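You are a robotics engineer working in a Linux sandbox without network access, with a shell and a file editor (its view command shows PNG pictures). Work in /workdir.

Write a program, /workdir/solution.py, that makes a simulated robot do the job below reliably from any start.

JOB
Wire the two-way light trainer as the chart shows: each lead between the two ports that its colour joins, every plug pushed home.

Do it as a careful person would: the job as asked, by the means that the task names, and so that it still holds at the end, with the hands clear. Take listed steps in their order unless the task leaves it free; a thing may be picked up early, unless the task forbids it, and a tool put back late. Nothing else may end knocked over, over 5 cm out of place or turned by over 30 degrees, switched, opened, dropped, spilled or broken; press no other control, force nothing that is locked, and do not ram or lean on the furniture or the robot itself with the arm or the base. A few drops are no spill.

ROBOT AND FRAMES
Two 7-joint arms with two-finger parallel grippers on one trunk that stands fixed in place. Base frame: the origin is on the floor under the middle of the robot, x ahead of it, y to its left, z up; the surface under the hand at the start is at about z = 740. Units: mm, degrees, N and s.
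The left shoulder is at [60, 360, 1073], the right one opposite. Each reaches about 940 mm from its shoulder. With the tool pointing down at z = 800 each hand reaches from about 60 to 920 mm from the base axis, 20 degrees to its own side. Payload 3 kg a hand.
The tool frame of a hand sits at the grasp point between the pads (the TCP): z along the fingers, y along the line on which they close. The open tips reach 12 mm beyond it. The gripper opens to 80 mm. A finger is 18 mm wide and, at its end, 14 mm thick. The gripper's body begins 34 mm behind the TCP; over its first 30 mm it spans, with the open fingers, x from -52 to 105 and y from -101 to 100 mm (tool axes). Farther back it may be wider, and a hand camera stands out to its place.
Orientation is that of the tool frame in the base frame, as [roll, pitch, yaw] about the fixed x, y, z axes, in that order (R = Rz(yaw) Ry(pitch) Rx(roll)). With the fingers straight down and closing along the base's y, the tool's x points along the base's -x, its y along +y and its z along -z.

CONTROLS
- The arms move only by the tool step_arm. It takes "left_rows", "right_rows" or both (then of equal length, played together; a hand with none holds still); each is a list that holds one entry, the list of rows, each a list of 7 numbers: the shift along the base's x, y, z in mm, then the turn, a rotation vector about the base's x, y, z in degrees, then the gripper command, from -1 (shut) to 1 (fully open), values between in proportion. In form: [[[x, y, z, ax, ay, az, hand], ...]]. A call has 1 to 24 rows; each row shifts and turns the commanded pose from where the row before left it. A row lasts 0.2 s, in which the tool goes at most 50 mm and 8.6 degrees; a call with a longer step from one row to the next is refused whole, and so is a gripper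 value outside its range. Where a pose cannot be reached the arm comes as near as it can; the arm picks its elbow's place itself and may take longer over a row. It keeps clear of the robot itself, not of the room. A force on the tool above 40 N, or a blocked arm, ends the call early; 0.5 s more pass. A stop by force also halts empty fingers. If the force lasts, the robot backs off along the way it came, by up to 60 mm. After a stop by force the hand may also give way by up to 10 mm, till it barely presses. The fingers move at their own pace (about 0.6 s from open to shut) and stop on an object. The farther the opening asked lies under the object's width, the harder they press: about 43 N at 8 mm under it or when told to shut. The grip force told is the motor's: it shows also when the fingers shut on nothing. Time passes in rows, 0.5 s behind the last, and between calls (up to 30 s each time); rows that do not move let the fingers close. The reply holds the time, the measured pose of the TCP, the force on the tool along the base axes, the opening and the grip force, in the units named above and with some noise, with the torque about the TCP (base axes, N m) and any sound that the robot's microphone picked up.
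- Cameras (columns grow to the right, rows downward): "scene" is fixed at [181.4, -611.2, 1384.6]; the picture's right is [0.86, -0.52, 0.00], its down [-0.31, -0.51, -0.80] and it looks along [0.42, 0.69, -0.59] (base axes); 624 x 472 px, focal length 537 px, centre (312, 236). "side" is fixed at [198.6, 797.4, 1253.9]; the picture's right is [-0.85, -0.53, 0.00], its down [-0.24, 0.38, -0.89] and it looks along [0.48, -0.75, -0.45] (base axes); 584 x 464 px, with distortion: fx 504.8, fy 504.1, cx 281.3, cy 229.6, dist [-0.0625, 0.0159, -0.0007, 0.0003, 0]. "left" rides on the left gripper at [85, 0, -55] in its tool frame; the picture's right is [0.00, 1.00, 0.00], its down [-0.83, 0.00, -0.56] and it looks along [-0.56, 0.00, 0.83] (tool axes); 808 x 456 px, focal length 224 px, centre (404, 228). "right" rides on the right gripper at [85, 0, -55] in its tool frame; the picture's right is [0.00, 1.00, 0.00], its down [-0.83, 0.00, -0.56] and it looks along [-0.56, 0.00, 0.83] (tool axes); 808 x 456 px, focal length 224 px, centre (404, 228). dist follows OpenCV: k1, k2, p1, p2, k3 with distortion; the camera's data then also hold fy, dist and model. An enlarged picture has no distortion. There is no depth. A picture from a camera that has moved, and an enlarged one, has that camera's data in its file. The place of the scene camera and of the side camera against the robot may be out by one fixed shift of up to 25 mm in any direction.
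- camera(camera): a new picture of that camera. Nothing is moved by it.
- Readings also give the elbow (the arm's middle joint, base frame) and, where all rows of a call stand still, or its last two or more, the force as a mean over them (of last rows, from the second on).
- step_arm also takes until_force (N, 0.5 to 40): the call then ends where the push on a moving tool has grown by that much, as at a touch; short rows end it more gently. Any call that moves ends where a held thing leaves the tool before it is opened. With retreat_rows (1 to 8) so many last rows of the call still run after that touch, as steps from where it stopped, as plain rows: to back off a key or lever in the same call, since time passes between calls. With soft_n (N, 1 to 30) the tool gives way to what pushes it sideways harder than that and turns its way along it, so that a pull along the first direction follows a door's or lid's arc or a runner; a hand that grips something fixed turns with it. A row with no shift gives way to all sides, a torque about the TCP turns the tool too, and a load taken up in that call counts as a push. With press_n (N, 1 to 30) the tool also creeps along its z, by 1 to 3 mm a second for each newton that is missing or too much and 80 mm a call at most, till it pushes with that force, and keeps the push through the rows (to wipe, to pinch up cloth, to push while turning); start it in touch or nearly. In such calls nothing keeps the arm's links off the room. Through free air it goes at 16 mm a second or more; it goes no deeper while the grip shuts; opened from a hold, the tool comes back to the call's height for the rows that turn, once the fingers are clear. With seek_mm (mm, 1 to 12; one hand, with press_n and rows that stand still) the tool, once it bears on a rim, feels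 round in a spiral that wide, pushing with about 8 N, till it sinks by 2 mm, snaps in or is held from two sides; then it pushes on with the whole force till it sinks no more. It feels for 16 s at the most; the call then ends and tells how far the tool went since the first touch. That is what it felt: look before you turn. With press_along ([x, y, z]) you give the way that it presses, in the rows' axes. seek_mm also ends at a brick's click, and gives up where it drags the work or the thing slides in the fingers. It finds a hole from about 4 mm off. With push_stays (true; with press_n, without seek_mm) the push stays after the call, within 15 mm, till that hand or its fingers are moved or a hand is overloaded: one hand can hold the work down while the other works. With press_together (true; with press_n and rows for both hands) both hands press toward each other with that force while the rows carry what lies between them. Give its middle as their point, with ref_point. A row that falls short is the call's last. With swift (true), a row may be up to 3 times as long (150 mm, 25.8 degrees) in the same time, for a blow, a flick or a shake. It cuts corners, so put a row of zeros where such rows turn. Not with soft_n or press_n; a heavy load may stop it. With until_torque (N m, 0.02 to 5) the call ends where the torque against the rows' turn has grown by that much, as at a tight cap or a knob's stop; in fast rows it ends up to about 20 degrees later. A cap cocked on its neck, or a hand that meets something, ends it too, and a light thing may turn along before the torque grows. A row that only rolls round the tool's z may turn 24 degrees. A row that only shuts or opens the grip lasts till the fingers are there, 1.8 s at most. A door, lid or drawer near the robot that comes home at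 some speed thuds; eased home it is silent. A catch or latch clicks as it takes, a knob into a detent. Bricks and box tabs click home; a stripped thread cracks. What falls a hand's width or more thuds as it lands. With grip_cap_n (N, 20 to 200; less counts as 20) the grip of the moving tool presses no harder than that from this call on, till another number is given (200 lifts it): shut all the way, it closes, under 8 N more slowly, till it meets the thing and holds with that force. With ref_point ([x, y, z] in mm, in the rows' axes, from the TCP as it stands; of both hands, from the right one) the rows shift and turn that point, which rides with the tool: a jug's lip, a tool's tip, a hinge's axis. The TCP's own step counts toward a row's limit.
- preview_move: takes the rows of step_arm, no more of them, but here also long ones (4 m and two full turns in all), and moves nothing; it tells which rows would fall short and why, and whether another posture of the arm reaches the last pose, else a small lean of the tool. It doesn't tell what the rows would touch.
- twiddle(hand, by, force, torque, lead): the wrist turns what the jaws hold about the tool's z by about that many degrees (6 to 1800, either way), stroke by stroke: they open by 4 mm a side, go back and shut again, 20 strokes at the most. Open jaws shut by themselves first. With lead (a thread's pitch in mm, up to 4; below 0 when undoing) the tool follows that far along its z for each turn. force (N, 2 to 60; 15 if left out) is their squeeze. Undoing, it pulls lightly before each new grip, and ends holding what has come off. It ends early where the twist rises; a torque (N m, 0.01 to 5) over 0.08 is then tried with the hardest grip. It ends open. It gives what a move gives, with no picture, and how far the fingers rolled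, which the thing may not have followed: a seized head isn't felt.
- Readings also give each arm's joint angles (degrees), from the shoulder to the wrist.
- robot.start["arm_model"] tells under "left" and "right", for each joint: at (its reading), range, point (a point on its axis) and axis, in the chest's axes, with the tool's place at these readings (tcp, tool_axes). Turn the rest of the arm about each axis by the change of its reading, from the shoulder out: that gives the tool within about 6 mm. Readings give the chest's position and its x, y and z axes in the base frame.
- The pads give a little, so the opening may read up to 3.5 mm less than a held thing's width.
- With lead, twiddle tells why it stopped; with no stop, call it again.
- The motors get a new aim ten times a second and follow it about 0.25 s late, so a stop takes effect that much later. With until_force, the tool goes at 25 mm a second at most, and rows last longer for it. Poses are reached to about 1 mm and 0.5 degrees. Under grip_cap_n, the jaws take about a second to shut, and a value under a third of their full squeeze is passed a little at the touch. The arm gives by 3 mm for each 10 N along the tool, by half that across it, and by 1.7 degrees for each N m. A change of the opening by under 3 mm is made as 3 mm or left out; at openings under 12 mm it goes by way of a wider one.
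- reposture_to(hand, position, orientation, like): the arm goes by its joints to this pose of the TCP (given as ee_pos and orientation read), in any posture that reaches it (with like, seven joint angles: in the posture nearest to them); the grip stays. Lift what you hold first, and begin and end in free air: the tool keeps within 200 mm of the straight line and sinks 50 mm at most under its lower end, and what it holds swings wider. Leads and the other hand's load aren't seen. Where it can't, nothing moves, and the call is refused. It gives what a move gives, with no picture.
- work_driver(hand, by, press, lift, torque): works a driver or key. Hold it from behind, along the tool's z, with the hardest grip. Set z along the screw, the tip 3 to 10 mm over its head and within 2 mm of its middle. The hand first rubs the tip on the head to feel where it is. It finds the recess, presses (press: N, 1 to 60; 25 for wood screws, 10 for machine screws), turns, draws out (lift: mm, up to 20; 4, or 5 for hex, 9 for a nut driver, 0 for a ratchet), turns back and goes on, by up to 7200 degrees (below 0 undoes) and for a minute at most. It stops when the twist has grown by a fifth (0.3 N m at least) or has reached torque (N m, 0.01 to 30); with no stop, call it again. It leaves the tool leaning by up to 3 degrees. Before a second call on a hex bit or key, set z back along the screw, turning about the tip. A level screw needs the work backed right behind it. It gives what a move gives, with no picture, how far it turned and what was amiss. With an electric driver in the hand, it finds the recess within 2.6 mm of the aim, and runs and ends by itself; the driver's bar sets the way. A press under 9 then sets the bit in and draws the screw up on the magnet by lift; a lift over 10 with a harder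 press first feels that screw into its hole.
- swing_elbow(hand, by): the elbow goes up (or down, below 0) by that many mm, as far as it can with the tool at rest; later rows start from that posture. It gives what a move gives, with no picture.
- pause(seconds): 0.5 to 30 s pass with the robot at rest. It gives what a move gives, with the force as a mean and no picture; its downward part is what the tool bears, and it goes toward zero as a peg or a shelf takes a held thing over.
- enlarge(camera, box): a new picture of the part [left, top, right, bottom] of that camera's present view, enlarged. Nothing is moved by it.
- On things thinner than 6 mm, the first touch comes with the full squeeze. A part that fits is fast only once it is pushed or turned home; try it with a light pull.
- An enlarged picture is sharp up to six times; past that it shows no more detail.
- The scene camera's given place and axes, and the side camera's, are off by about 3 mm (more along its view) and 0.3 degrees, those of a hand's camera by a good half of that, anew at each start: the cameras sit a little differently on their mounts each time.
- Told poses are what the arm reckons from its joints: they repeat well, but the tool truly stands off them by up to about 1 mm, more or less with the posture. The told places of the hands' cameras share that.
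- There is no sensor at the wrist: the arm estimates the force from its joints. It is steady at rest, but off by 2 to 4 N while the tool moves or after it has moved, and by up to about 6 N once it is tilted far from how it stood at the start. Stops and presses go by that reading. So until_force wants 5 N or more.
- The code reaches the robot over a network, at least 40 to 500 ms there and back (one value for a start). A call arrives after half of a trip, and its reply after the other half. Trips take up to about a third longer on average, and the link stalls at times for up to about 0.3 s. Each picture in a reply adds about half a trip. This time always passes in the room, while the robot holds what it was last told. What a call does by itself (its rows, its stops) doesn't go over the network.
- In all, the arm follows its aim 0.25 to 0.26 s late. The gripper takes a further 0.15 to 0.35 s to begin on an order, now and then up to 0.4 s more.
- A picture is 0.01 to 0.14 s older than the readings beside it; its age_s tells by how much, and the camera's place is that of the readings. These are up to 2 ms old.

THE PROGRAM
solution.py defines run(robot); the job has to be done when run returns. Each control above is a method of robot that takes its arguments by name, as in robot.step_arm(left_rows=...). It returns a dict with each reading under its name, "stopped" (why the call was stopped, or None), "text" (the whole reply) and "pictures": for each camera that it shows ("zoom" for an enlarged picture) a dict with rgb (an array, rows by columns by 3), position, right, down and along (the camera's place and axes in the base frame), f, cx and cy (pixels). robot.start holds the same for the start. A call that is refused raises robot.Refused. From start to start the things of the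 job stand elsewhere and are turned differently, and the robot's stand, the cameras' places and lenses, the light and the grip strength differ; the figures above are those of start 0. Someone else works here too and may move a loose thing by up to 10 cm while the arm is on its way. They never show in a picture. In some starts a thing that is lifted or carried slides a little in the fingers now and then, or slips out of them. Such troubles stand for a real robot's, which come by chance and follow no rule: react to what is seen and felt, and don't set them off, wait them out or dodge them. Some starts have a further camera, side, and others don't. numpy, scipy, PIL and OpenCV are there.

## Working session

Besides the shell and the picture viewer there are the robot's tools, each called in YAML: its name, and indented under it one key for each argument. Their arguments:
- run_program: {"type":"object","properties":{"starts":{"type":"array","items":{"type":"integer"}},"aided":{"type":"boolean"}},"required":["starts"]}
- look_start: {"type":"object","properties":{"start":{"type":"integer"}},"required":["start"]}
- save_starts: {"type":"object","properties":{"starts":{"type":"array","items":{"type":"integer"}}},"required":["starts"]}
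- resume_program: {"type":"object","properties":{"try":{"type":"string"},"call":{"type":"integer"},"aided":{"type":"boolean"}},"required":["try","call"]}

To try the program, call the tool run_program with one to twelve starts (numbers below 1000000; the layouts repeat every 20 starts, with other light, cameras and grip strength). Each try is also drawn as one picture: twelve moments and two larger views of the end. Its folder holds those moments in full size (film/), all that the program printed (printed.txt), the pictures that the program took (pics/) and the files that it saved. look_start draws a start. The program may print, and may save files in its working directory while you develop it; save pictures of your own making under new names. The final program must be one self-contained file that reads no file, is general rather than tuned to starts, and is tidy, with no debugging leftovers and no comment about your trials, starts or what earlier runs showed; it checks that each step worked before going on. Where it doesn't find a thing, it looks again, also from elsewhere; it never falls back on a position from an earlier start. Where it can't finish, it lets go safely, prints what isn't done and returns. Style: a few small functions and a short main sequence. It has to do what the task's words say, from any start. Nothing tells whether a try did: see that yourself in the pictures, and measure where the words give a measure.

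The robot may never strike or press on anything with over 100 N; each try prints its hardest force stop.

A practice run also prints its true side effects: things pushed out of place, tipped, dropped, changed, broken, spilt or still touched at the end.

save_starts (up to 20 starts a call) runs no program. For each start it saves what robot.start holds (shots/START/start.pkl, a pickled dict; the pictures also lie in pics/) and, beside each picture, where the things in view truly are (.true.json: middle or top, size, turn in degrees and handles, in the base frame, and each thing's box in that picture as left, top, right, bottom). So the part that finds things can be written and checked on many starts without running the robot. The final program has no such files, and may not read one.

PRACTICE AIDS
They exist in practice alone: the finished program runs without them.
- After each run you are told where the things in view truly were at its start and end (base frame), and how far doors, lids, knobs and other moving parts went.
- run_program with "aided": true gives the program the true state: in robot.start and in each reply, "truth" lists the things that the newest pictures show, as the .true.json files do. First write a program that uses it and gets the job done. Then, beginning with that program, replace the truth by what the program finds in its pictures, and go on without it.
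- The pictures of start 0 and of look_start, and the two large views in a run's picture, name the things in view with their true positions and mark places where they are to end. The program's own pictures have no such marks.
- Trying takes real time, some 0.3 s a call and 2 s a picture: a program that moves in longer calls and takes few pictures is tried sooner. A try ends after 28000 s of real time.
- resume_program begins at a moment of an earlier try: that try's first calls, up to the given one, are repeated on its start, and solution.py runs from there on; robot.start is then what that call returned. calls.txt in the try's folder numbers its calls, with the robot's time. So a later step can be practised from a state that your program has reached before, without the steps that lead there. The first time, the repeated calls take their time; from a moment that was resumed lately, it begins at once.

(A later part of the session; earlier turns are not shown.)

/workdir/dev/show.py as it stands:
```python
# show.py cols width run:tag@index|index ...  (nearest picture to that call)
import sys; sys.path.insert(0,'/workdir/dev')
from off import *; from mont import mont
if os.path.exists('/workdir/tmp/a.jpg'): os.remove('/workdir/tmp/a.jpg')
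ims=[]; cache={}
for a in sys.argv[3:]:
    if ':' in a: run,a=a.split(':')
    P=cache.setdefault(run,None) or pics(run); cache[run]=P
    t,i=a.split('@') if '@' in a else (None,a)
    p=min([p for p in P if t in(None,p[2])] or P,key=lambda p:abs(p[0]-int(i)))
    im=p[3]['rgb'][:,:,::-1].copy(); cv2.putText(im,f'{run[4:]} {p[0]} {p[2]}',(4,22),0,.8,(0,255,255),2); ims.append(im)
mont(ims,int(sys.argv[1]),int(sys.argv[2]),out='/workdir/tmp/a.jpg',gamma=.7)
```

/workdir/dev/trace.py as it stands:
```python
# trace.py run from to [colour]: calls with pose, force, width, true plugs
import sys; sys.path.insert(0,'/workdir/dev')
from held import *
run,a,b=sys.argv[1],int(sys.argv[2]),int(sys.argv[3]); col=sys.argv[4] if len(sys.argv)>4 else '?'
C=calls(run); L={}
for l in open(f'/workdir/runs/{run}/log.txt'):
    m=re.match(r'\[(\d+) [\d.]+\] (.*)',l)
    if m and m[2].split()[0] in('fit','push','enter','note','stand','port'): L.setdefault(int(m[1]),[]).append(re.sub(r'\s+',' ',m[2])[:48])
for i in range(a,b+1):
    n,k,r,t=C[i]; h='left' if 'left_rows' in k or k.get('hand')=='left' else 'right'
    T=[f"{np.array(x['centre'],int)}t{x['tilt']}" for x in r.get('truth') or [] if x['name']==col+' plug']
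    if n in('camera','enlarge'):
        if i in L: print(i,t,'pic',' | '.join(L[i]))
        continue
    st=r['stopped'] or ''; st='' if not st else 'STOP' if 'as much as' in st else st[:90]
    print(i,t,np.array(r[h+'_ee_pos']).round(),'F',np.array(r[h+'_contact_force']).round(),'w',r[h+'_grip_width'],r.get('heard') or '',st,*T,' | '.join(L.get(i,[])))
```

```bash
cd /workdir; grep -E "note|MOVE|looked|!!" runs/028_start14/log.txt | cut -c1-140; python3 dev/trace.py 028_start14 3 26 green | cut -c1-120 | grep -v pic; python3 dev/show.py 4 404 028_start14:open@7 open@9 open@22 open@24 open@36 open@48 open@60 audit@90
```

```text
[2 1275.2] MOVE SUPPLY E - LAMP E left [2 2 4] [-125. -125.    4.]
[6 1288.3] note over [ 0.83  1.16 17.47] [1.8 5.  8.3]
[8 1292.3] note thumb [ 1.03 -1.24  3.77] [-1.9  1.3  7.2]
[12 1305.2] note caught [19.5 29.3 55. ] [ 0.3 -2.5 -1.5]
[17 1321.7] MOVE SUPPLY N - LAMP N right [3 3 1] [139. 139.   4.]
[21 1336.0] note over [ 0.2   0.23 14.87] [ 1.4 -1.6 -0.2]
[23 1339.8] note thumb [-0.5   3.53  4.47] [0.7 0.1 5.6]
[27 1349.3] note caught [ 26.2 -23.9  10.4] [-2.2  1.3 -3.9]
[32 1365.3] MOVE FUSE OUT - METER IN left [10 10 11] [-45. -45.   4.]
[36 1378.1] note over [ 0.1   0.74 12.67] [ 0.8 -0.8 -1.2]
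[38 1381.7] note thumb [ 4.   -0.56  3.87] [ 2.8 -0.6  6.6]
[43 1398.6] MOVE UPSTAIRS L2 - DOWNSTAIRS L2 right [ 7  7 14] [140. 140.   4.]
[47 1411.8] note over [ 0.14 -0.42 14.27] [ 2.7  0.8 -0.2]
[49 1415.6] note thumb [2.94 1.68 4.17] [ 2.6 -0.7  5.8]
[54 1432.5] MOVE SUPPLY N - LAMP N left [1 1 3] [-122. -122.    4.]
[58 1446.7] note over [ 0.   -0.23 14.47] [ 1.9 -1.2  2.2]
[60 1450.7] note thumb [ 0.7  -2.13  4.67] [-0.2 -3.9  5. ]
[65 1467.7] MOVE UPSTAIRS L2 - DOWNSTAIRS L2 right [14 14  7] [46. 46.  4.]
[69 1480.3] note over [-0.35 -0.05 13.77] [ 1.5 -0.8 -0.5]
[71 1483.7] note thumb [ 0.75 -0.85  4.37] [-1.3 -1.5  7.4]
[79 1507.5] looked left 0 [] []
[82 1516.8] looked right 0 [8] []
[84 1521.2] looked right -35 [] []
3  [ 429. -429. 1060.] F [ 1. -0. -1.] w 24.4   [728  35 794]t0 [733 -41 791]t0 
4 thumb [762.  83. 922.] F [ 2.  0. -0.] w 0.0   [728  35 794]t0 [733 -41 791]t0 
5 thumb [728.  35. 849.] F [2. 5. 8.] w 0.0   [727  33 794]t4 [733 -41 791]t0 
7 open [729.  33. 835.] F [-2.  1.  7.] w 0.0  STOP [728  34 791]t2 [733 -41 791]t0 
9 release [727.  34. 837.] F [1. 0. 4.] w 0.0   [728  34 791]t1 [733 -41 791]t0 
10 release [726.  34. 840.] F [1. 0. 1.] w 0.0   [728  34 791]t1 [733 -41 791]t0 
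11 release [749.  66. 847.] F [ 2. -1. -2.] w 0.0   [728  35 791]t1 [733 -41 791]t0 
12 release [746.  64. 895.] F [ 0. -2. -2.] w 0.0  STOP [728  35 791]t2 [733 -41 791]t2 note caught [19.5 29.3 55. ] [ 0
14 caught [746.  64. 840.] F [ 1. -0.  3.] w 0.0   [728  35 791]t0 [733 -41 791]t1 
15 caught [728.  35. 846.] F [2. 3. 0.] w 0.0   [727  34 791]t2 [733 -41 791]t1 
16 caught [726.  34. 903.] F [ 2.  1. -1.] w 0.0   [728  34 791]t1 [733 -41 791]t1 
17 caught [727.  35. 942.] F [ 2. -1. -2.] w 0.0   [728  34 791]t1 [733 -41 791]t1 
18 caught [ 430.  429. 1060.] F [ 1. -2.  0.] w 0.0   [728  34 791]t1 [733 -41 791]t1 
19 thumb [776. -44. 922.] F [ 2.  1. -1.] w 0.0   [728  34 791]t1 [733 -41 791]t1 
20 thumb [730.  -4. 846.] F [ 1. -2. -0.] w 0.0   [728  34 791]t1 [733 -41 791]t1 
22 open [730.  -1. 836.] F [1. 0. 6.] w 0.0  STOP [728  34 791]t1 [733 -41 791]t1 
24 release [730.  -2. 837.] F [0. 2. 3.] w 0.0   [728  34 791]t1 [733 -41 791]t0 
25 release [730.  -4. 840.] F [ 1. -0.  0.] w 0.0   [728  34 791]t1 [733 -41 791]t0 
26 release [758. -28. 843.] F [-4.  2. -4.] w 0.0   [728  34 791]t0 [734 -42 791]t4 
```

View /workdir/tmp/a.jpg

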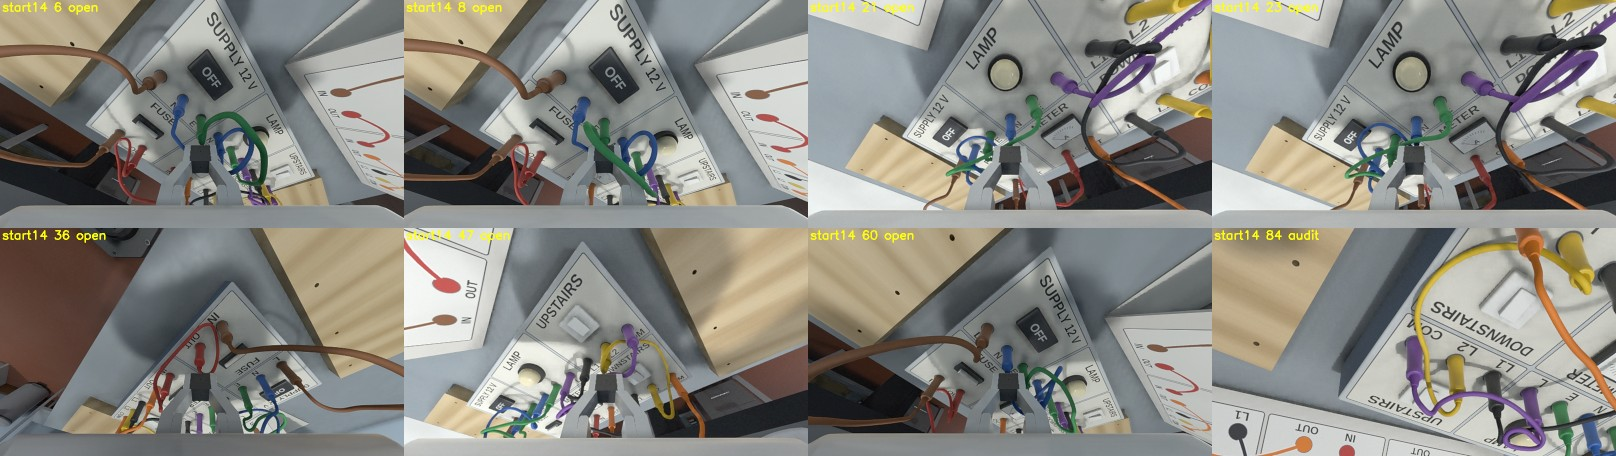

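```bash
cd /workdir && wc -l src/*.py && cat src/a_base.py
```

```text
  288 src/a_base.py
  184 src/b_find.py
  170 src/c_plug.py
  262 src/d_plan.py
  110 src/e_survey.py
  427 src/f_act.py
 1441 total
"""Wires the two-way light trainer as its chart shows.

A lead is walked from its rack to its ports one plug at a time, so that its other plug always
stands in a hole.  Everything is measured with the hand cameras.
"""
import functools
import heapq
import itertools
from collections import namedtuple

import cv2
import numpy as np
from scipy import ndimage
from scipy.optimize import least_squares, linear_sum_assignment
from scipy.spatial import cKDTree
from scipy.spatial.transform import Rotation as Rot

UP = np.array([0.0, 0.0, 1.0])
TABLE_Z = 740.0

# The trainer: its ports in its own frame (x away from the robot, y to the left).
PORT_NAMES = ['SUPPLY L', 'SUPPLY N', 'SUPPLY E', 'LAMP N', 'LAMP E', 'LAMP L', 'UPSTAIRS L1',
              'UPSTAIRS L2', 'UPSTAIRS COM', 'FUSE IN', 'FUSE OUT', 'METER IN', 'METER OUT',
              'DOWNSTAIRS L1', 'DOWNSTAIRS L2', 'DOWNSTAIRS COM']
PORTS = np.array([(55, y) for y in (148, 112, 76, 36, 0, -36, -76, -112, -148)]
                 + [(-55, y) for y in (132, 92, 20, -20, -76, -112, -148)], float)
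PORT_RADIUS = 7.5
PANEL_HEIGHT = 40.0
FACE = ((-82, 138), (-170, 170))

# A rack: its top and its holes in its own frame.
RACK_SIZE = np.array([305.0, 170.0])
RACK_HOLES = np.array([(x, y) for x in (-127.5, -42.5, 42.5, 127.5) for y in (-65, 65)])
RACK_HEIGHT = 22.0

# The chart: an A3 sheet that leans back and shows the ports as dots.
CHART_SCALE = 1.135
CHART_HALF_WIDTH = 210.0

# The hand, in its own frame.
FINGERTIP = np.array([0.0, 0.0, 12.0])
FREE_SIGHT = np.array([-0.35, 0.0, 0.94])
WRIST_ANGLES = np.arange(-195.0, 106.0, 12.0)
MAX_STRETCH = 712.0
TRAVEL_Z = 985.0


class Trouble(Exception):
    """A step did not work."""


class Snagged(Exception):
    """A lead hangs on a hand, which therefore has to stay where it is."""


def unit(v):
    return v / np.linalg.norm(v, axis=-1, keepdims=True)


def turn2(angle):
    return np.array([[np.cos(angle), -np.sin(angle)], [np.sin(angle), np.cos(angle)]])


def wrap(degrees):
    return (degrees + 180) % 360 - 180


def bearing(v):
    return np.degrees(np.arctan2(v[..., 1], v[..., 0]))


def at_height(xy, z):
    xy = np.asarray(xy, float)[..., :2]
    return np.concatenate([xy, np.full(xy.shape[:-1] + (1,), float(z))], axis=-1)


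def heading(yaw):
    yaw = np.radians(yaw)
    return np.stack([np.cos(yaw), np.sin(yaw), 0 * yaw], axis=-1)


def tool_axes(yaw, lean):
    """A hand's axes as rows: fingers down, the camera looking towards `yaw`, its side raised by `lean`."""
    yaw, lean = np.broadcast_arrays(yaw, np.radians(lean))
    back, cos, sin = -heading(yaw), np.cos(lean)[..., None], np.sin(lean)[..., None]
    return np.stack([cos * back + sin * UP, heading(yaw + 90), sin * back - cos * UP], axis=-2)


def attitude(yaw, lean=0.0):
    return Rot.from_matrix(tool_axes(yaw, lean).T)


def lattice(*ranges):
    """All combinations of values from (half width, step) ranges round zero."""
    axes = [np.arange(-round(half / step), round(half / step) + 1) * step for half, step in ranges]
    return np.stack(np.meshgrid(*axes, indexing='ij'), axis=-1).reshape(-1, len(axes))


def placed(points, pose):
    """Points of a level thing in the base frame, for its pose: x, y, z of its top and its turn."""
    return at_height(points @ turn2(pose[3]).T + pose[:2], pose[2])


def tint(rgb, white):
    """A colour as three numbers that change little with the light."""
    red, green, blue = np.moveaxis(np.log(150 * rgb / white + 4), -1, 0)
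    return np.stack([red - green, green - blue, 0.6 * np.maximum.reduce([red, green, blue])], axis=-1)


class View:
    """A picture with its camera's place in the base frame."""

    def __init__(self, picture, mount=np.zeros(6), pixels=True):
        self.picture = picture
        self.rgb = np.asarray(picture['rgb'], np.float32) if pixels else None
        told = np.array([picture['right'], picture['down'], picture['along']], float)
        self.axes = Rot.from_rotvec(mount[3:], degrees=True).as_matrix() @ told
        self.origin = np.asarray(picture['position'], float) + mount[:3] @ told
        self.f = picture['f']
        self.centre = np.array([picture['cx'], picture['cy']], float)

    def project(self, points):
        v = (np.asarray(points, float) - self.origin) @ self.axes.T
        return self.centre + self.f * v[..., :2] / np.maximum(v[..., 2:], 1e-3)

    def rays(self, pixels):
        v = (np.asarray(pixels, float) - self.centre) / self.f
        return unit(v @ self.axes[:2] + self.axes[2])

    def on_level(self, pixels, z):
        rays = self.rays(pixels)
        return self.origin + rays * (z - self.origin[2]) / rays[..., 2:]

    def read(self, pixels, image=None):
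        """Interpolated picture values; NaN outside the picture."""
        image = self.rgb if image is None else image
        flat = np.clip(np.reshape(pixels, (-1, 2)) - 0.5, -9, 9999).astype(np.float32)
        count = len(flat)
        grid = np.pad(flat, ((0, -count % 256), (0, 0))).reshape(-1, 256, 2)
        values = cv2.remap(image, grid, None, cv2.INTER_LINEAR, borderValue=(np.nan,) * 4)
        return values.reshape(grid.shape[0] * 256, -1)[:count].reshape(
            np.shape(pixels)[:-1] + image.shape[2:])

    def sample(self, points, image=None):
        return self.read(self.project(points), image)

    def from_above(self, low, high, z, step=1.0):
        """The level z as a map: index [i, j] lies at low + step * (i, j)."""
        grid = np.mgrid[low[0]:high[0]:step, low[1]:high[1]:step].transpose(1, 2, 0)
        return self.sample(at_height(grid, z))


class Hand:
    """One arm with its gripper and camera."""

    def __init__(self, robot, name):
        self.robot, self.name = robot, name
        self.side = 1 if name == 'left' else -1
        self.shoulder = np.add(robot.start['arm_model'][name]['point'][0], robot.start['chest position'])
        self.mount = np.zeros(6)
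        self.white = np.ones(3)
        self.opening = 80.0
        self.heard = ''
        self.take(robot.start)
        picture, inward = robot.start['pictures'][name], self.rot.inv().apply
        self.camera = {key: inward(picture[key]) for key in ('right', 'down', 'along')}  # in the hand's own frame
        self.camera['position'] = inward(picture['position'] - self.pos)
        self.eye = self.own(View(picture))

    def take(self, reply):
        self.reply = reply
        self.heard += reply.get('heard') or ''
        self.pos = np.array(reply[self.name + '_ee_pos'], float)
        self.rot = Rot.from_euler('xyz', reply[self.name + '_orientation'], degrees=True)
        self.force = np.array(reply[self.name + '_contact_force'], float)
        self.width = reply[self.name + '_grip_width']
        self.joints = reply[self.name + '_joint angles']

    def own(self, view):
        """One of its camera's views, in the hand's own frame."""
        return View({**view.picture, **self.camera}, self.mount)

    def yaw_for(self, pos, wrist):
        """The yaw at `pos` for that angle of the last joint."""
        return bearing(pos - self.shoulder) + self.side * wrist

    @property
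    def yaw(self):
        """The present yaw, counted so that the wrist can turn straight on to any other."""
        middle = self.yaw_for(self.pos, np.mean(WRIST_ANGLES))
        return middle + wrap(bearing(self.rot.apply([0, 1, 0])) - 90 - middle)

    @property
    def lean(self):
        return np.degrees(np.arcsin(self.rot.apply([1, 0, 0])[2]))

    def stretch(self, pos, pointing):
        """How far the wrist is from the shoulder with the fingers there, pointing that way."""
        arm = pos - 210 * pointing - self.shoulder
        along = (arm * pointing).sum(axis=-1)
        return np.hypot(along, np.linalg.norm(arm - along[..., None] * pointing, axis=-1) - 88)

    def within_reach(self, pos, rot):
        """That pose, drawn in towards the shoulder if the arm would not reach it."""
        excess = max(self.stretch(pos, rot.apply(UP)) - MAX_STRETCH, 0)
        return pos - 1.1 * excess * unit(at_height(pos - self.shoulder, 0)), rot

    def play(self, steps, **options):
        """Plays rows of shift and turn; False if the arm was stopped on the way."""
        rows = [[float(v) for v in step] + [self.opening / 40 - 1] for step in steps]
        for first in range(0, len(rows), 24):
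            self.take(self.robot.step_arm(**{self.name + '_rows': [rows[first:first + 24]]}, **options))
            if self.reply['stopped']:
                return False
        return True

    def follow(self, poses, stride=40.0, **options):
        steps, pos, rot = [], self.pos, self.rot
        for next_pos, next_rot in poses:
            step = np.r_[next_pos - pos, (next_rot * rot.inv()).as_rotvec(degrees=True)]
            count = int(max(np.linalg.norm(step[:3]) / stride, np.linalg.norm(step[3:]) / 8.4)) + 1
            steps += [step / count] * count
            pos, rot = np.asarray(next_pos, float), next_rot
        return self.play(steps, **options)

    def go(self, pos, rot=None, **options):
        return self.follow([(pos, self.rot if rot is None else rot)], **options)

    def travel(self, pos, yaw, lean=0.0):
        """Goes to a pose over the leads: up, across and down.  False if it did not get there."""
        first = np.r_[self.pos[:2], max(self.pos[2], TRAVEL_Z), self.yaw, self.lean]
        last = np.r_[pos[:2], max(pos[2], TRAVEL_Z), yaw, lean]
        count = int(max(np.linalg.norm((last - first)[:3]) / 45, np.linalg.norm((last - first)[3:]) / 8.2)) + 1
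        poses = [(q[:3], attitude(*q[3:])) for q in np.linspace(first, last, count + 1)] + [(pos, attitude(yaw, lean))]
        self.follow([self.within_reach(*pose) for pose in poses], stride=46)
        return self.is_at(*poses[-1])

    def straighten(self):
        """Undoes the twist that the upper arm gathers as the hand turns to and fro."""
        if abs(self.joints[2]) < 25:
            return
        self.go(*self.within_reach(at_height(self.pos, 1070), self.rot))
        outward = bearing(self.pos - self.shoulder)
        like = [-self.side * outward, 20, 0, 110, 0, 50, self.side * (self.yaw - outward)]
        try:
            self.take(self.robot.reposture_to(hand=self.name, position=self.pos.tolist(), like=[float(v) for v in like],
                                              orientation=self.rot.as_euler('xyz', degrees=True).tolist()))
        except self.robot.Refused as refusal:
            dlog('note', 'refused', refusal)
        dlog('straight', np.array(self.joints), self.reply['stopped'])

    def is_at(self, pos, rot):
        return np.linalg.norm(self.pos - pos) < 12 and (self.rot * rot.inv()).magnitude() < 0.05

    def glide(self, points, force):
        """Goes through the points slowly; False if it met that force on the way."""
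        return self.follow([self.within_reach(point, self.rot) for point in points], stride=10, until_force=force)

    def creep(self, points, force):
        """The same more slowly still, so that it stops before a taut lead draws a plug."""
        return self.follow([self.within_reach(point, self.rot) for point in points], stride=2.4, until_force=force)

    def press(self, poses, force):
        """Goes through the poses in small steps while it presses down with that force."""
        return self.follow([(self.pos, self.rot)] * 3 + poses, stride=1.6, press_n=force, press_along=[0, 0, -1])

    def grip(self, opening):
        self.opening = opening
        self.play([np.zeros(6)])

    def box_round(self, target, height):
        """The part of the camera's picture that shows `height` mm at `target`."""
        spot = self.rot.inv().apply(target - self.pos)
        size = np.array(self.eye.rgb.shape[1::-1])
        part = size * min(1.0, self.eye.f * height / np.linalg.norm(spot - self.eye.origin) / size[1])
        corner = np.clip(self.eye.project(spot) - part / 2, 0, size - part)
        return [int(v) for v in (*corner, *(corner + part))]

    def look(self, box=None):
        reply = self.robot.camera(camera=self.name) if box is None else self.robot.enlarge(camera=self.name, box=box)
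        self.heard += reply.get('heard') or ''
        place = self.pos + self.rot.apply(self.camera['position'])  # so that sight and motion share one frame
        return View({**reply['pictures'][self.name if box is None else 'zoom'], 'position': place}, self.mount)

    def look_from(self, target, yaw, lean, distance, height):
        """Brings `target` into the part of the picture that the fingers leave free, and looks."""
        self.travel(target - attitude(yaw, lean).apply(self.eye.origin + distance * FREE_SIGHT), yaw, lean)
        return self.look(self.box_round(target, height))
```

```bash
cd /workdir && cat src/f_act.py
```

```text
# ---------------------------------------------------------------- moving a plug

MAX_GAP = 0.9  # a plug whose foot stands higher over its port is not home
DITHER = 1.6 * np.array([(0, 0, 0), (0, 0, 0), (1, 0, 0), (-1, 0, 0), (0, 1, 0), (0, -1, 0)])


class HeldPlug:
    """A plug between a hand's fingers.  Its foot, its point and its swing are kept in the hand's frame."""

    def __init__(self, hand, foot, lean):
        self.hand, self.lean = hand, lean
        self.take(foot)

    def take(self, foot):
        """Shuts the fingers on the upright plug whose foot is there."""
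        hand = self.hand
        hand.grip(0)
        dlog('grip', hand.width, hand.force)
        self.foot, self.swing, self.by_neck = hand.rot.inv().apply(foot - hand.pos), -hand.lean, False
        if not 8.5 < hand.width < 14:
            raise Trouble('the fingers did not shut on the plug')

    @property
    def point(self):
        return self.foot - PIN * swung(self.swing)[0]

    @property
    def tip(self):
        return self.hand.pos + self.hand.rot.apply(self.point)

    @property
    def slide(self):
        """How far it has slid out of the fingers."""
        return -self.foot @ swung(self.swing)[0] - GRIP_HEIGHT

    @property
    def box(self):
        return self.hand.box_round(self.hand.pos + self.hand.rot.apply([0, 0, 35 + max(self.slide - 6, 0)]), 84)

    def slid_off(self):
        """True once, when the fingers have slid off the barrel and hold the plug by its neck."""
        if self.hand.width < 1:
            raise Trouble('the plug slipped out of the fingers')
        if self.hand.width > 8 or self.by_neck:
            return False
        self.foot, self.by_neck = -(GRIP_HEIGHT + 18) * swung(self.swing)[0], True
        dlog('note', 'slid', self.hand.width)
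        return True

    def bring(self, place, **options):
        """Brings the tip to `place`, with the plug as nearly upright as the hand has room and reach for."""
        hand = self.hand
        self.slid_off()
        for lean in np.linspace(np.clip(-self.swing, min(self.lean, -8) - 4, 33), self.lean, 6):
            rot = attitude(hand.yaw, lean)
            if hand.stretch(place - rot.apply(self.point), rot.apply(UP)) < MAX_STRETCH + 4:
                break
        hand.go(place - rot.apply(self.point), rot, **options)

    def pictures(self, *places):
        box, views = self.box, []
        for place in places:
            self.bring(place, stride=15)
            views.append(self.hand.look(box))
        return views

    def measure(self, views):
        """Takes its pose from the views; False if they do not show it clearly."""
        fit = HeldPlugFit([self.hand.own(view) for view in views], self.foot, self.swing)
        clear = fit.quality > 0.52 or (fit.quality > 0.4 and np.linalg.norm(fit.tip - self.point) < 2.5)
        dlog('fit', clear, fit.swing + self.lean, fit.tip - self.point, fit.quality, self.slide, fit.tip)
        if clear:
            self.foot, self.swing = fit.foot, fit.swing
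        return clear

    def rests_on(self, z):
        """Corrects its distance from the camera, knowing that the tip rests on the level z."""
        sight = self.point - self.hand.eye.origin
        self.foot = self.foot + sight * (z - self.tip[2]) / self.hand.rot.apply(sight)[2]


def grasp(bench, lead, hand, hole, yaw, lean, run_up):
    """Grips the lead's plug that stands in that hole.  The hand comes from behind and bends the arch away."""
    def path(*offsets):
        return [foot + (GRIP_HEIGHT + rise) * UP - behind * heading(yaw) for behind, rise in offsets]

    call_up(bench, hand)
    foot, hand.opening = bench.holes[hole], 26.0
    start, ready = path((run_up, 32), (40, 32))
    dtag('pre')
    hand.travel(at_height(start, TRAVEL_Z), yaw, lean)
    hand.straighten()
    if not hand.travel(start, yaw, lean) or (run_up > 40 and not hand.glide([ready], 16)):
        raise Trouble('the hand did not get to the plug')
    if hole < len(PORTS):
        found = bench.track(hand.look())
        foot = bench.holes[hole]
    else:
        view = hand.look(hand.box_round(foot + 15 * UP, 70))
        seen, quality = find_standing_plug(view, foot)
        dlog('stand', seen - foot, quality, lead.shows(hand, view, seen))
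        found, foot = quality > 0.35 and lead.shows(hand, view, seen), (seen + foot) / 2
    if not found and not any(failed == hole for _, failed, _ in bench.failures):
        raise Trouble('the plug was not seen where it was')
    dtag('grasp')
    way = path((30, 30), (16, 22), (6, 11), (0, 0))
    hand.glide(way, 20)
    dtag('open'); hand.look()
    if np.linalg.norm(hand.pos - way[-1]) > 4:
        raise Trouble('the fingers did not get down to the plug')
    return HeldPlug(hand, foot, lean)


def pull(plug):
    """Draws a plug out of its hole and makes sure that it has come along."""
    hand, start = plug.hand, plug.hand.pos
    dtag('pull')
    out = hand.go(start + (PIN + 14) * UP, stride=5) or hand.pos[2] > start[2] + 11
    if out and plug.slid_off():
        dtag('slid')
        out = plug.measure(plug.pictures(plug.tip + 16 * UP, plug.tip + 28 * UP))
        if not out:
            hand.glide([start + 20 * UP], 8)
    if not out:
        raise Trouble('the plug did not come out')


def carrying_poses(bench, move):
    """The hand's poses on its way round the lead's other plug."""
    count = int(max(abs(move.place_yaw - move.pick_yaw) / 6.4, abs(move.swing) / 10, 12)) + 2
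    points, turned = route(*bench.holes[[move.source, move.target, move.anchor]], move.swing, count)
    yaws = move.pick_yaw + turned * (move.place_yaw - move.pick_yaw)
    return [move.hand.within_reach(point + GRIP_HEIGHT * UP, attitude(yaw, move.lean))
            for point, yaw in zip(points, yaws)]


def carry(plug, poses):
    """Carries the plug through the poses, but not on where its lead pulls tight; gives how many it passed."""
    hand, passed = plug.hand, 0
    dtag('carry')
    for _ in range(3):
        plug.slid_off()
        lift = max(plug.slide - 4, 0) * UP
        if hand.follow([(pos + lift, rot) for pos, rot in poses[passed:]], stride=12, until_force=9):
            dlog('carried', hand.width, hand.force, np.array(hand.joints))
            return len(poses)
        passed = np.argmin([np.linalg.norm(pos + lift - hand.pos) + 100 * (rot * hand.rot.inv()).magnitude()
                            for pos, rot in poses])
        dlog('note', 'tight', passed, len(poses), hand.pos - poses[0][0], hand.force)
        if np.linalg.norm(hand.force) > 9:
            break
    return passed


def find_port(bench, hand, hole, view):
    """Where the view shows the port; if it does not, where the print on the trainer's face puts it."""
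    if hole >= len(PORTS):
        return bench.holes[hole]
    pixel = measure_port(view, bench.holes[hole])
    if pixel is None:
        dtag('wide')
        whole = hand.look()
        if bench.track(whole) or bench.track(whole, 120):
            pixel = measure_port(view, bench.holes[hole])
    port = bench.holes[hole]
    dlog('port', pixel is not None, 0 if pixel is None else view.on_level(pixel, port[2]) - port)
    return port if pixel is None else view.on_level(pixel, port[2])


def aim(bench, plug, hole, anchor):
    """Measures the held plug and its port in pictures from several heights; gives the port's place."""
    over = bench.holes[hole] + 19 * UP
    up = UP + 0.45 * unit(at_height(bench.holes[anchor] - over, 0))  # keeps the lead slack
    plug.slid_off()
    dtag('first')
    views = plug.pictures(over + 15 * up, over)
    clear = plug.measure(views)
    port = find_port(bench, plug.hand, hole, views[-1])
    dtag('higher')
    if not clear and not plug.measure(plug.pictures(over + 44 * up, over + 30 * up)):
        plug.measure(plug.pictures(over + 8 * up, port + 8 * UP))
    plug.bring(port + 8 * UP, stride=15)
    return port


def enter(plug, port, depth):
    """Lowers the tip into the port; gives how deep it got."""
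    dtag('enter')
    for _ in range(3):
        plug.bring(port + 3 * UP)
        if np.linalg.norm((plug.tip - port)[:2]) < 0.5:
            break
    if np.linalg.norm((plug.tip - port)[:2]) > 3:
        raise Trouble('the hand did not get to the port')
    plug.bring(port - depth * UP, stride=2.5, until_force=12)
    dlog('enter', port[2] - plug.tip[2], (plug.tip - port)[:2], plug.hand.force)
    return port[2] - plug.tip[2]


def set_upright(plug, port):
    """Swings a plug that has turned between the pads back again, with its tip pressed into the port's mouth."""
    hand = plug.hand
    enter(plug, port, 2.0)
    tip, lean, tilt = plug.tip, hand.lean, plug.swing + hand.lean
    arm = np.linalg.norm(plug.point - PIVOT)
    poses = []
    for part in np.linspace(0.2, 1, 5):
        rot, rest = attitude(hand.yaw, lean + part * (plug.lean - lean)), np.radians((1 - part) * tilt)
        poses.append((tip + arm * (np.cos(rest) * UP + np.sin(rest) * heading(hand.yaw)) - rot.apply(PIVOT), rot))
    dtag('upright')
    hand.press(poses, 7)
    dlog('note', 'upright', tilt, lean, hand.force)
    hand.go(hand.pos + 22 * UP, stride=6)
    axis = swung(-plug.lean)[0]
    plug.foot, plug.swing = PIVOT - (arm - PIN) * axis, -plug.lean


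def regrip(plug, port):
    """Stands an entered plug that has slid in the fingers in its port, and grips it lower down."""
    hand = plug.hand
    plug.bring(port - 11 * UP, stride=2.5, until_force=6)
    foot = at_height(port, plug.tip[2] + PIN)
    dtag('regrip'); dlog('note', 'regrip', plug.slide, foot[2] - port[2])
    hand.grip(20.0)
    hand.follow([(foot + GRIP_HEIGHT * UP, attitude(hand.yaw, plug.lean))], stride=5)
    plug.take(foot)


def push_home(plug, port):
    """Pushes an entered plug down till it sits on its port; where it binds, the hand sways while it presses."""
    hand = plug.hand
    hand.heard = ''
    start, sway = hand.pos, heading(hand.yaw)
    inward = unit(at_height(hand.shoulder - start, 0))  # the arm gives outward as it pushes
    way = PIN + 10 + plug.tip[2] - port[2]
    dtag('push')
    hand.follow([(start + 0.5 * way * -UP + 1.5 * inward, hand.rot), (start - way * UP + 1.8 * inward, hand.rot)],
                stride=2.5, until_force=26)
    for step, shift in enumerate((2, -4, 5.5, -7, 8, -9, None)):
        dtag('seat')
        depth, gap = port[2] - plug.tip[2], seat_gap(hand.look(plug.box), port)
        dlog('push', depth, 'none' if gap is None else gap, bool(hand.reply['stopped']), hand.force, 'snap' in hand.heard)
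        if ('snap' in hand.heard and depth > PIN - 1.5) if gap is None else gap < MAX_GAP:
            return True
        if shift is None or depth < 7 or (gap is None and depth > PIN + 2):
            return False
        dtag('wiggle')
        hand.press([(hand.pos + shift * part * np.copysign(1, sway @ inward) * sway, hand.rot)
                    for part in (0.25, 0.5, 0.75, 1, 1)], 21 + step)


def insert(bench, plug, hole, anchor):
    """Puts the held plug into a hole; False if several tries fail."""
    hand = plug.hand
    for attempt, dither in enumerate(DITHER):
        port = aim(bench, plug, hole, anchor)
        for _ in range(3):
            if abs(plug.swing + hand.lean) > 4 or (attempt and abs(plug.swing + plug.lean) > 10):
                set_upright(plug, port)
                port = aim(bench, plug, hole, anchor)
        depth = enter(plug, port + hand.rot.apply(dither), 7.0)
        if depth > 3 and (plug.by_neck or plug.slide > 7):
            regrip(plug, port)
        if depth > 3 and (push_home(plug, port) if hole < len(PORTS) else hand.glide([hand.pos - 9 * UP], 12)):
            return True
        dtag('miss'); hand.look(plug.box)
        if depth < -1.2:
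            plug.rests_on(port[2])
        hand.go(hand.pos + (port[2] + 14 - plug.tip[2]) * UP, stride=6)
    return False


def other_yaw(bench, lead, move):
    """The best yaw at the move's port that is not far from the hand's present one."""
    yaws, cost, _ = Planner(bench, lead).stance_towards(move.hand, move.target, move.anchor)
    return yaws[(cost[LEANS == move.lean] + strain(np.abs(yaws - move.hand.yaw), 30, 60)).argmin()]


def withdraw(bench, hand):
    """Lets go and rises clear of the leads, feeling for any that has caught on a finger or the camera."""
    def rise(z, force):
        return hand.creep([at_height(hand.pos, z)], max(force + min(hand.force[2] + 3, 0), 5))

    dtag('release')
    hand.go(hand.pos + 4 * UP)
    if hand.pos[2] < bench.trainer[2] + 60 and not rise(bench.trainer[2] + 62, 6.5):
        hand.go(hand.pos - 8 * UP)
    low, back, left = hand.pos, -heading(hand.yaw), heading(hand.yaw + 90)
    ways = (RUN_UPS[0] * back, 0 * back, 50 * left, -50 * left, -45 * back, RUN_UPS[-1] * back)
    for force, shift in itertools.product((6.5, 9, 14), ways):
        hand.creep([low + shift, low + shift + 6 * UP], force + 2)
        if hand.force[2] > -force and rise(TRAVEL_Z - 45, force):
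            return
        dlog('note', 'caught', hand.pos - low, hand.force); dtag('caught'); hand.look()
        hand.go(at_height(hand.pos, min(low[2], hand.pos[2])), stride=10)
    raise Snagged('a lead hangs on the %s hand' % hand.name)


def deliver(bench, lead, plug, move):
    """Takes the held plug to its port, or else back to where it came from; gives the hole that it is in."""
    hand, poses = plug.hand, carrying_poses(bench, move)
    passed = carry(plug, poses)
    if passed == len(poses):
        if insert(bench, plug, move.target, move.anchor):
            return move.target
        bench.failures.append((hand, move.target, hand.yaw))
        yaw = other_yaw(bench, lead, move)
        dlog('note', 'reyaw', hand.yaw, yaw)
        hand.follow([(hand.pos + 25 * UP, hand.rot), (hand.pos + 25 * UP, attitude(yaw, move.lean))])
        if insert(bench, plug, move.target, move.anchor):
            return move.target
    dlog('note', 'back', passed)
    hand.follow(poses[1:passed][::-1], stride=12)
    if not insert(bench, plug, move.source, move.anchor):
        plug.bring(bench.holes[move.source] - 5 * UP, stride=2.5, until_force=6)
        raise Trouble('the plug did not go in')
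    return move.source


def move_plug(bench, lead, move):
    """Takes one of a lead's plugs from its hole to a port."""
    dlog('MOVE', lead.name, move.hand.name, np.array(move[1:4]), np.array(move[4:]).round())
    hand = move.hand
    try:
        plug = grasp(bench, lead, hand, move.source, move.pick_yaw, move.lean, move.run_up)
        pull(plug)
        lead.holes = frozenset([move.anchor])
        lead.holes |= {deliver(bench, lead, plug, move)}
        if move.source in lead.holes:
            raise Trouble('the plug had to go back')
        lead.twist = move.twist
    finally:
        hand.grip(24.0)
        withdraw(bench, hand)
        dtag('after'); hand.look()


def wire(bench, lead, goal):
    """Walks a lead to those ports.  Where a plug cannot be moved, it looks again and plans anew."""
    for _ in range(5):
        if len(lead.holes) < 2:
            return
        try:
            for move in Planner(bench, lead).walk(goal, lead.twist)[1]:
                move_plug(bench, lead, move)
            return
        except Trouble as trouble:
            print('%s: %s' % (lead.name, trouble))
            dlog('note', 'trouble', trouble)
            bench.failures.append((move.hand, move.source, move.pick_yaw))
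            look_again(bench)


# ---------------------------------------------------------------- the last check

def inspect(bench, owners):
    """Looks at the ports from several sides: those that never show their lead's plug home, and those seen empty."""
    doubtful, empty = set(owners), set()
    for hand in bench.hands:
        for yaw, lean in ((0, -24), (-35, -24), (35, -24), (-65, -24), (18, -12), (65, -24), (-18, -12)):
            half = [port for port in doubtful - empty if (PORTS[port, 1] >= 0) == (hand.side > 0)]
            if not half:
                break
            call_up(bench, hand)
            dtag('audit')
            view = hand.look_from(bench.holes[half].mean(axis=0), hand.side * yaw, lean, 300, 170)
            bench.track(view)
            for port in half:
                foot = bench.holes[port]
                gap, seen = seat_gap(view, foot), owners[port].shows(hand, view, foot)
                if seen and gap is not None and gap < MAX_GAP:
                    doubtful.remove(port)
                elif not seen and measure_port(view, foot, 31) is not None:
                    empty.add(port)
            dlog('looked', hand.name, yaw, sorted(doubtful & set(half)), sorted(empty))
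    dlog('audit', sorted(doubtful), sorted(empty))
    return doubtful - empty, empty


def press_again(bench, lead, port):
    """Presses on the top of a plug that stands in its port, with the fingers shut."""
    anchor, = lead.holes - {port}
    hand, yaw, lean = Planner(bench, lead).best_stance(port, anchor)
    dlog('MOVE', lead.name, hand.name, np.array([port, port, anchor]), np.array([yaw, yaw, lean]).round())
    call_up(bench, hand)
    hand.opening = 0.0
    top, back = bench.holes[port] + PLUG_HEIGHT * UP - attitude(yaw, lean).apply(FINGERTIP), -heading(yaw)
    dtag('thumb')
    if hand.travel(top + 60 * back + 90 * UP, yaw, lean):
        hand.glide([top + 45 * back + 50 * UP, top + 16 * back + 24 * UP, top + 14 * UP], 12)
        dtag('open'); hand.look(); dlog('note', 'over', hand.pos - top, hand.force)
        if np.linalg.norm((hand.pos - top)[:2]) < 4:
            hand.follow([(top - 16 * UP, hand.rot)], stride=2.5, until_force=24)
            hand.look(); dlog('note', 'thumb', hand.pos - top, hand.force)
    bench.failures.append((hand, port, yaw))
    withdraw(bench, hand)


def loose_ports(bench):
    """Checks every plug of the wired leads and pushes home those that are not; gives the ports where that fails."""
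    for rounds_left in (3, 2, 1, 0):
        owners = {port: lead for lead in bench.leads if lead.holes == lead.ports for port in lead.ports}
        loose, empty = inspect(bench, owners)
        for port in empty:
            owners[port].holes -= {port}
        if not (loose | empty) or not rounds_left:
            return loose
        for port in loose:
            if len(owners[port].holes) == 2:
                press_again(bench, owners[port], port)


def run(robot):
    hands = [Hand(robot, 'left'), Hand(robot, 'right')]
    try:
        bench = survey(robot, hands)
        for lead, goal in best_order(bench):
            wire(bench, lead, goal)
        undone = ['the plug in %s is not seen home' % PORT_NAMES[port] for port in loose_ports(bench)]
        undone += [lead.name + ' is not wired' for lead in bench.leads if lead.holes != lead.ports]
        for hand in hands:
            park(hand)
    except (Trouble, Snagged) as trouble:
        undone = [str(trouble)]
    print('Not done: ' + '; '.join(undone) if undone else 'Done: every lead is in its ports.')
```

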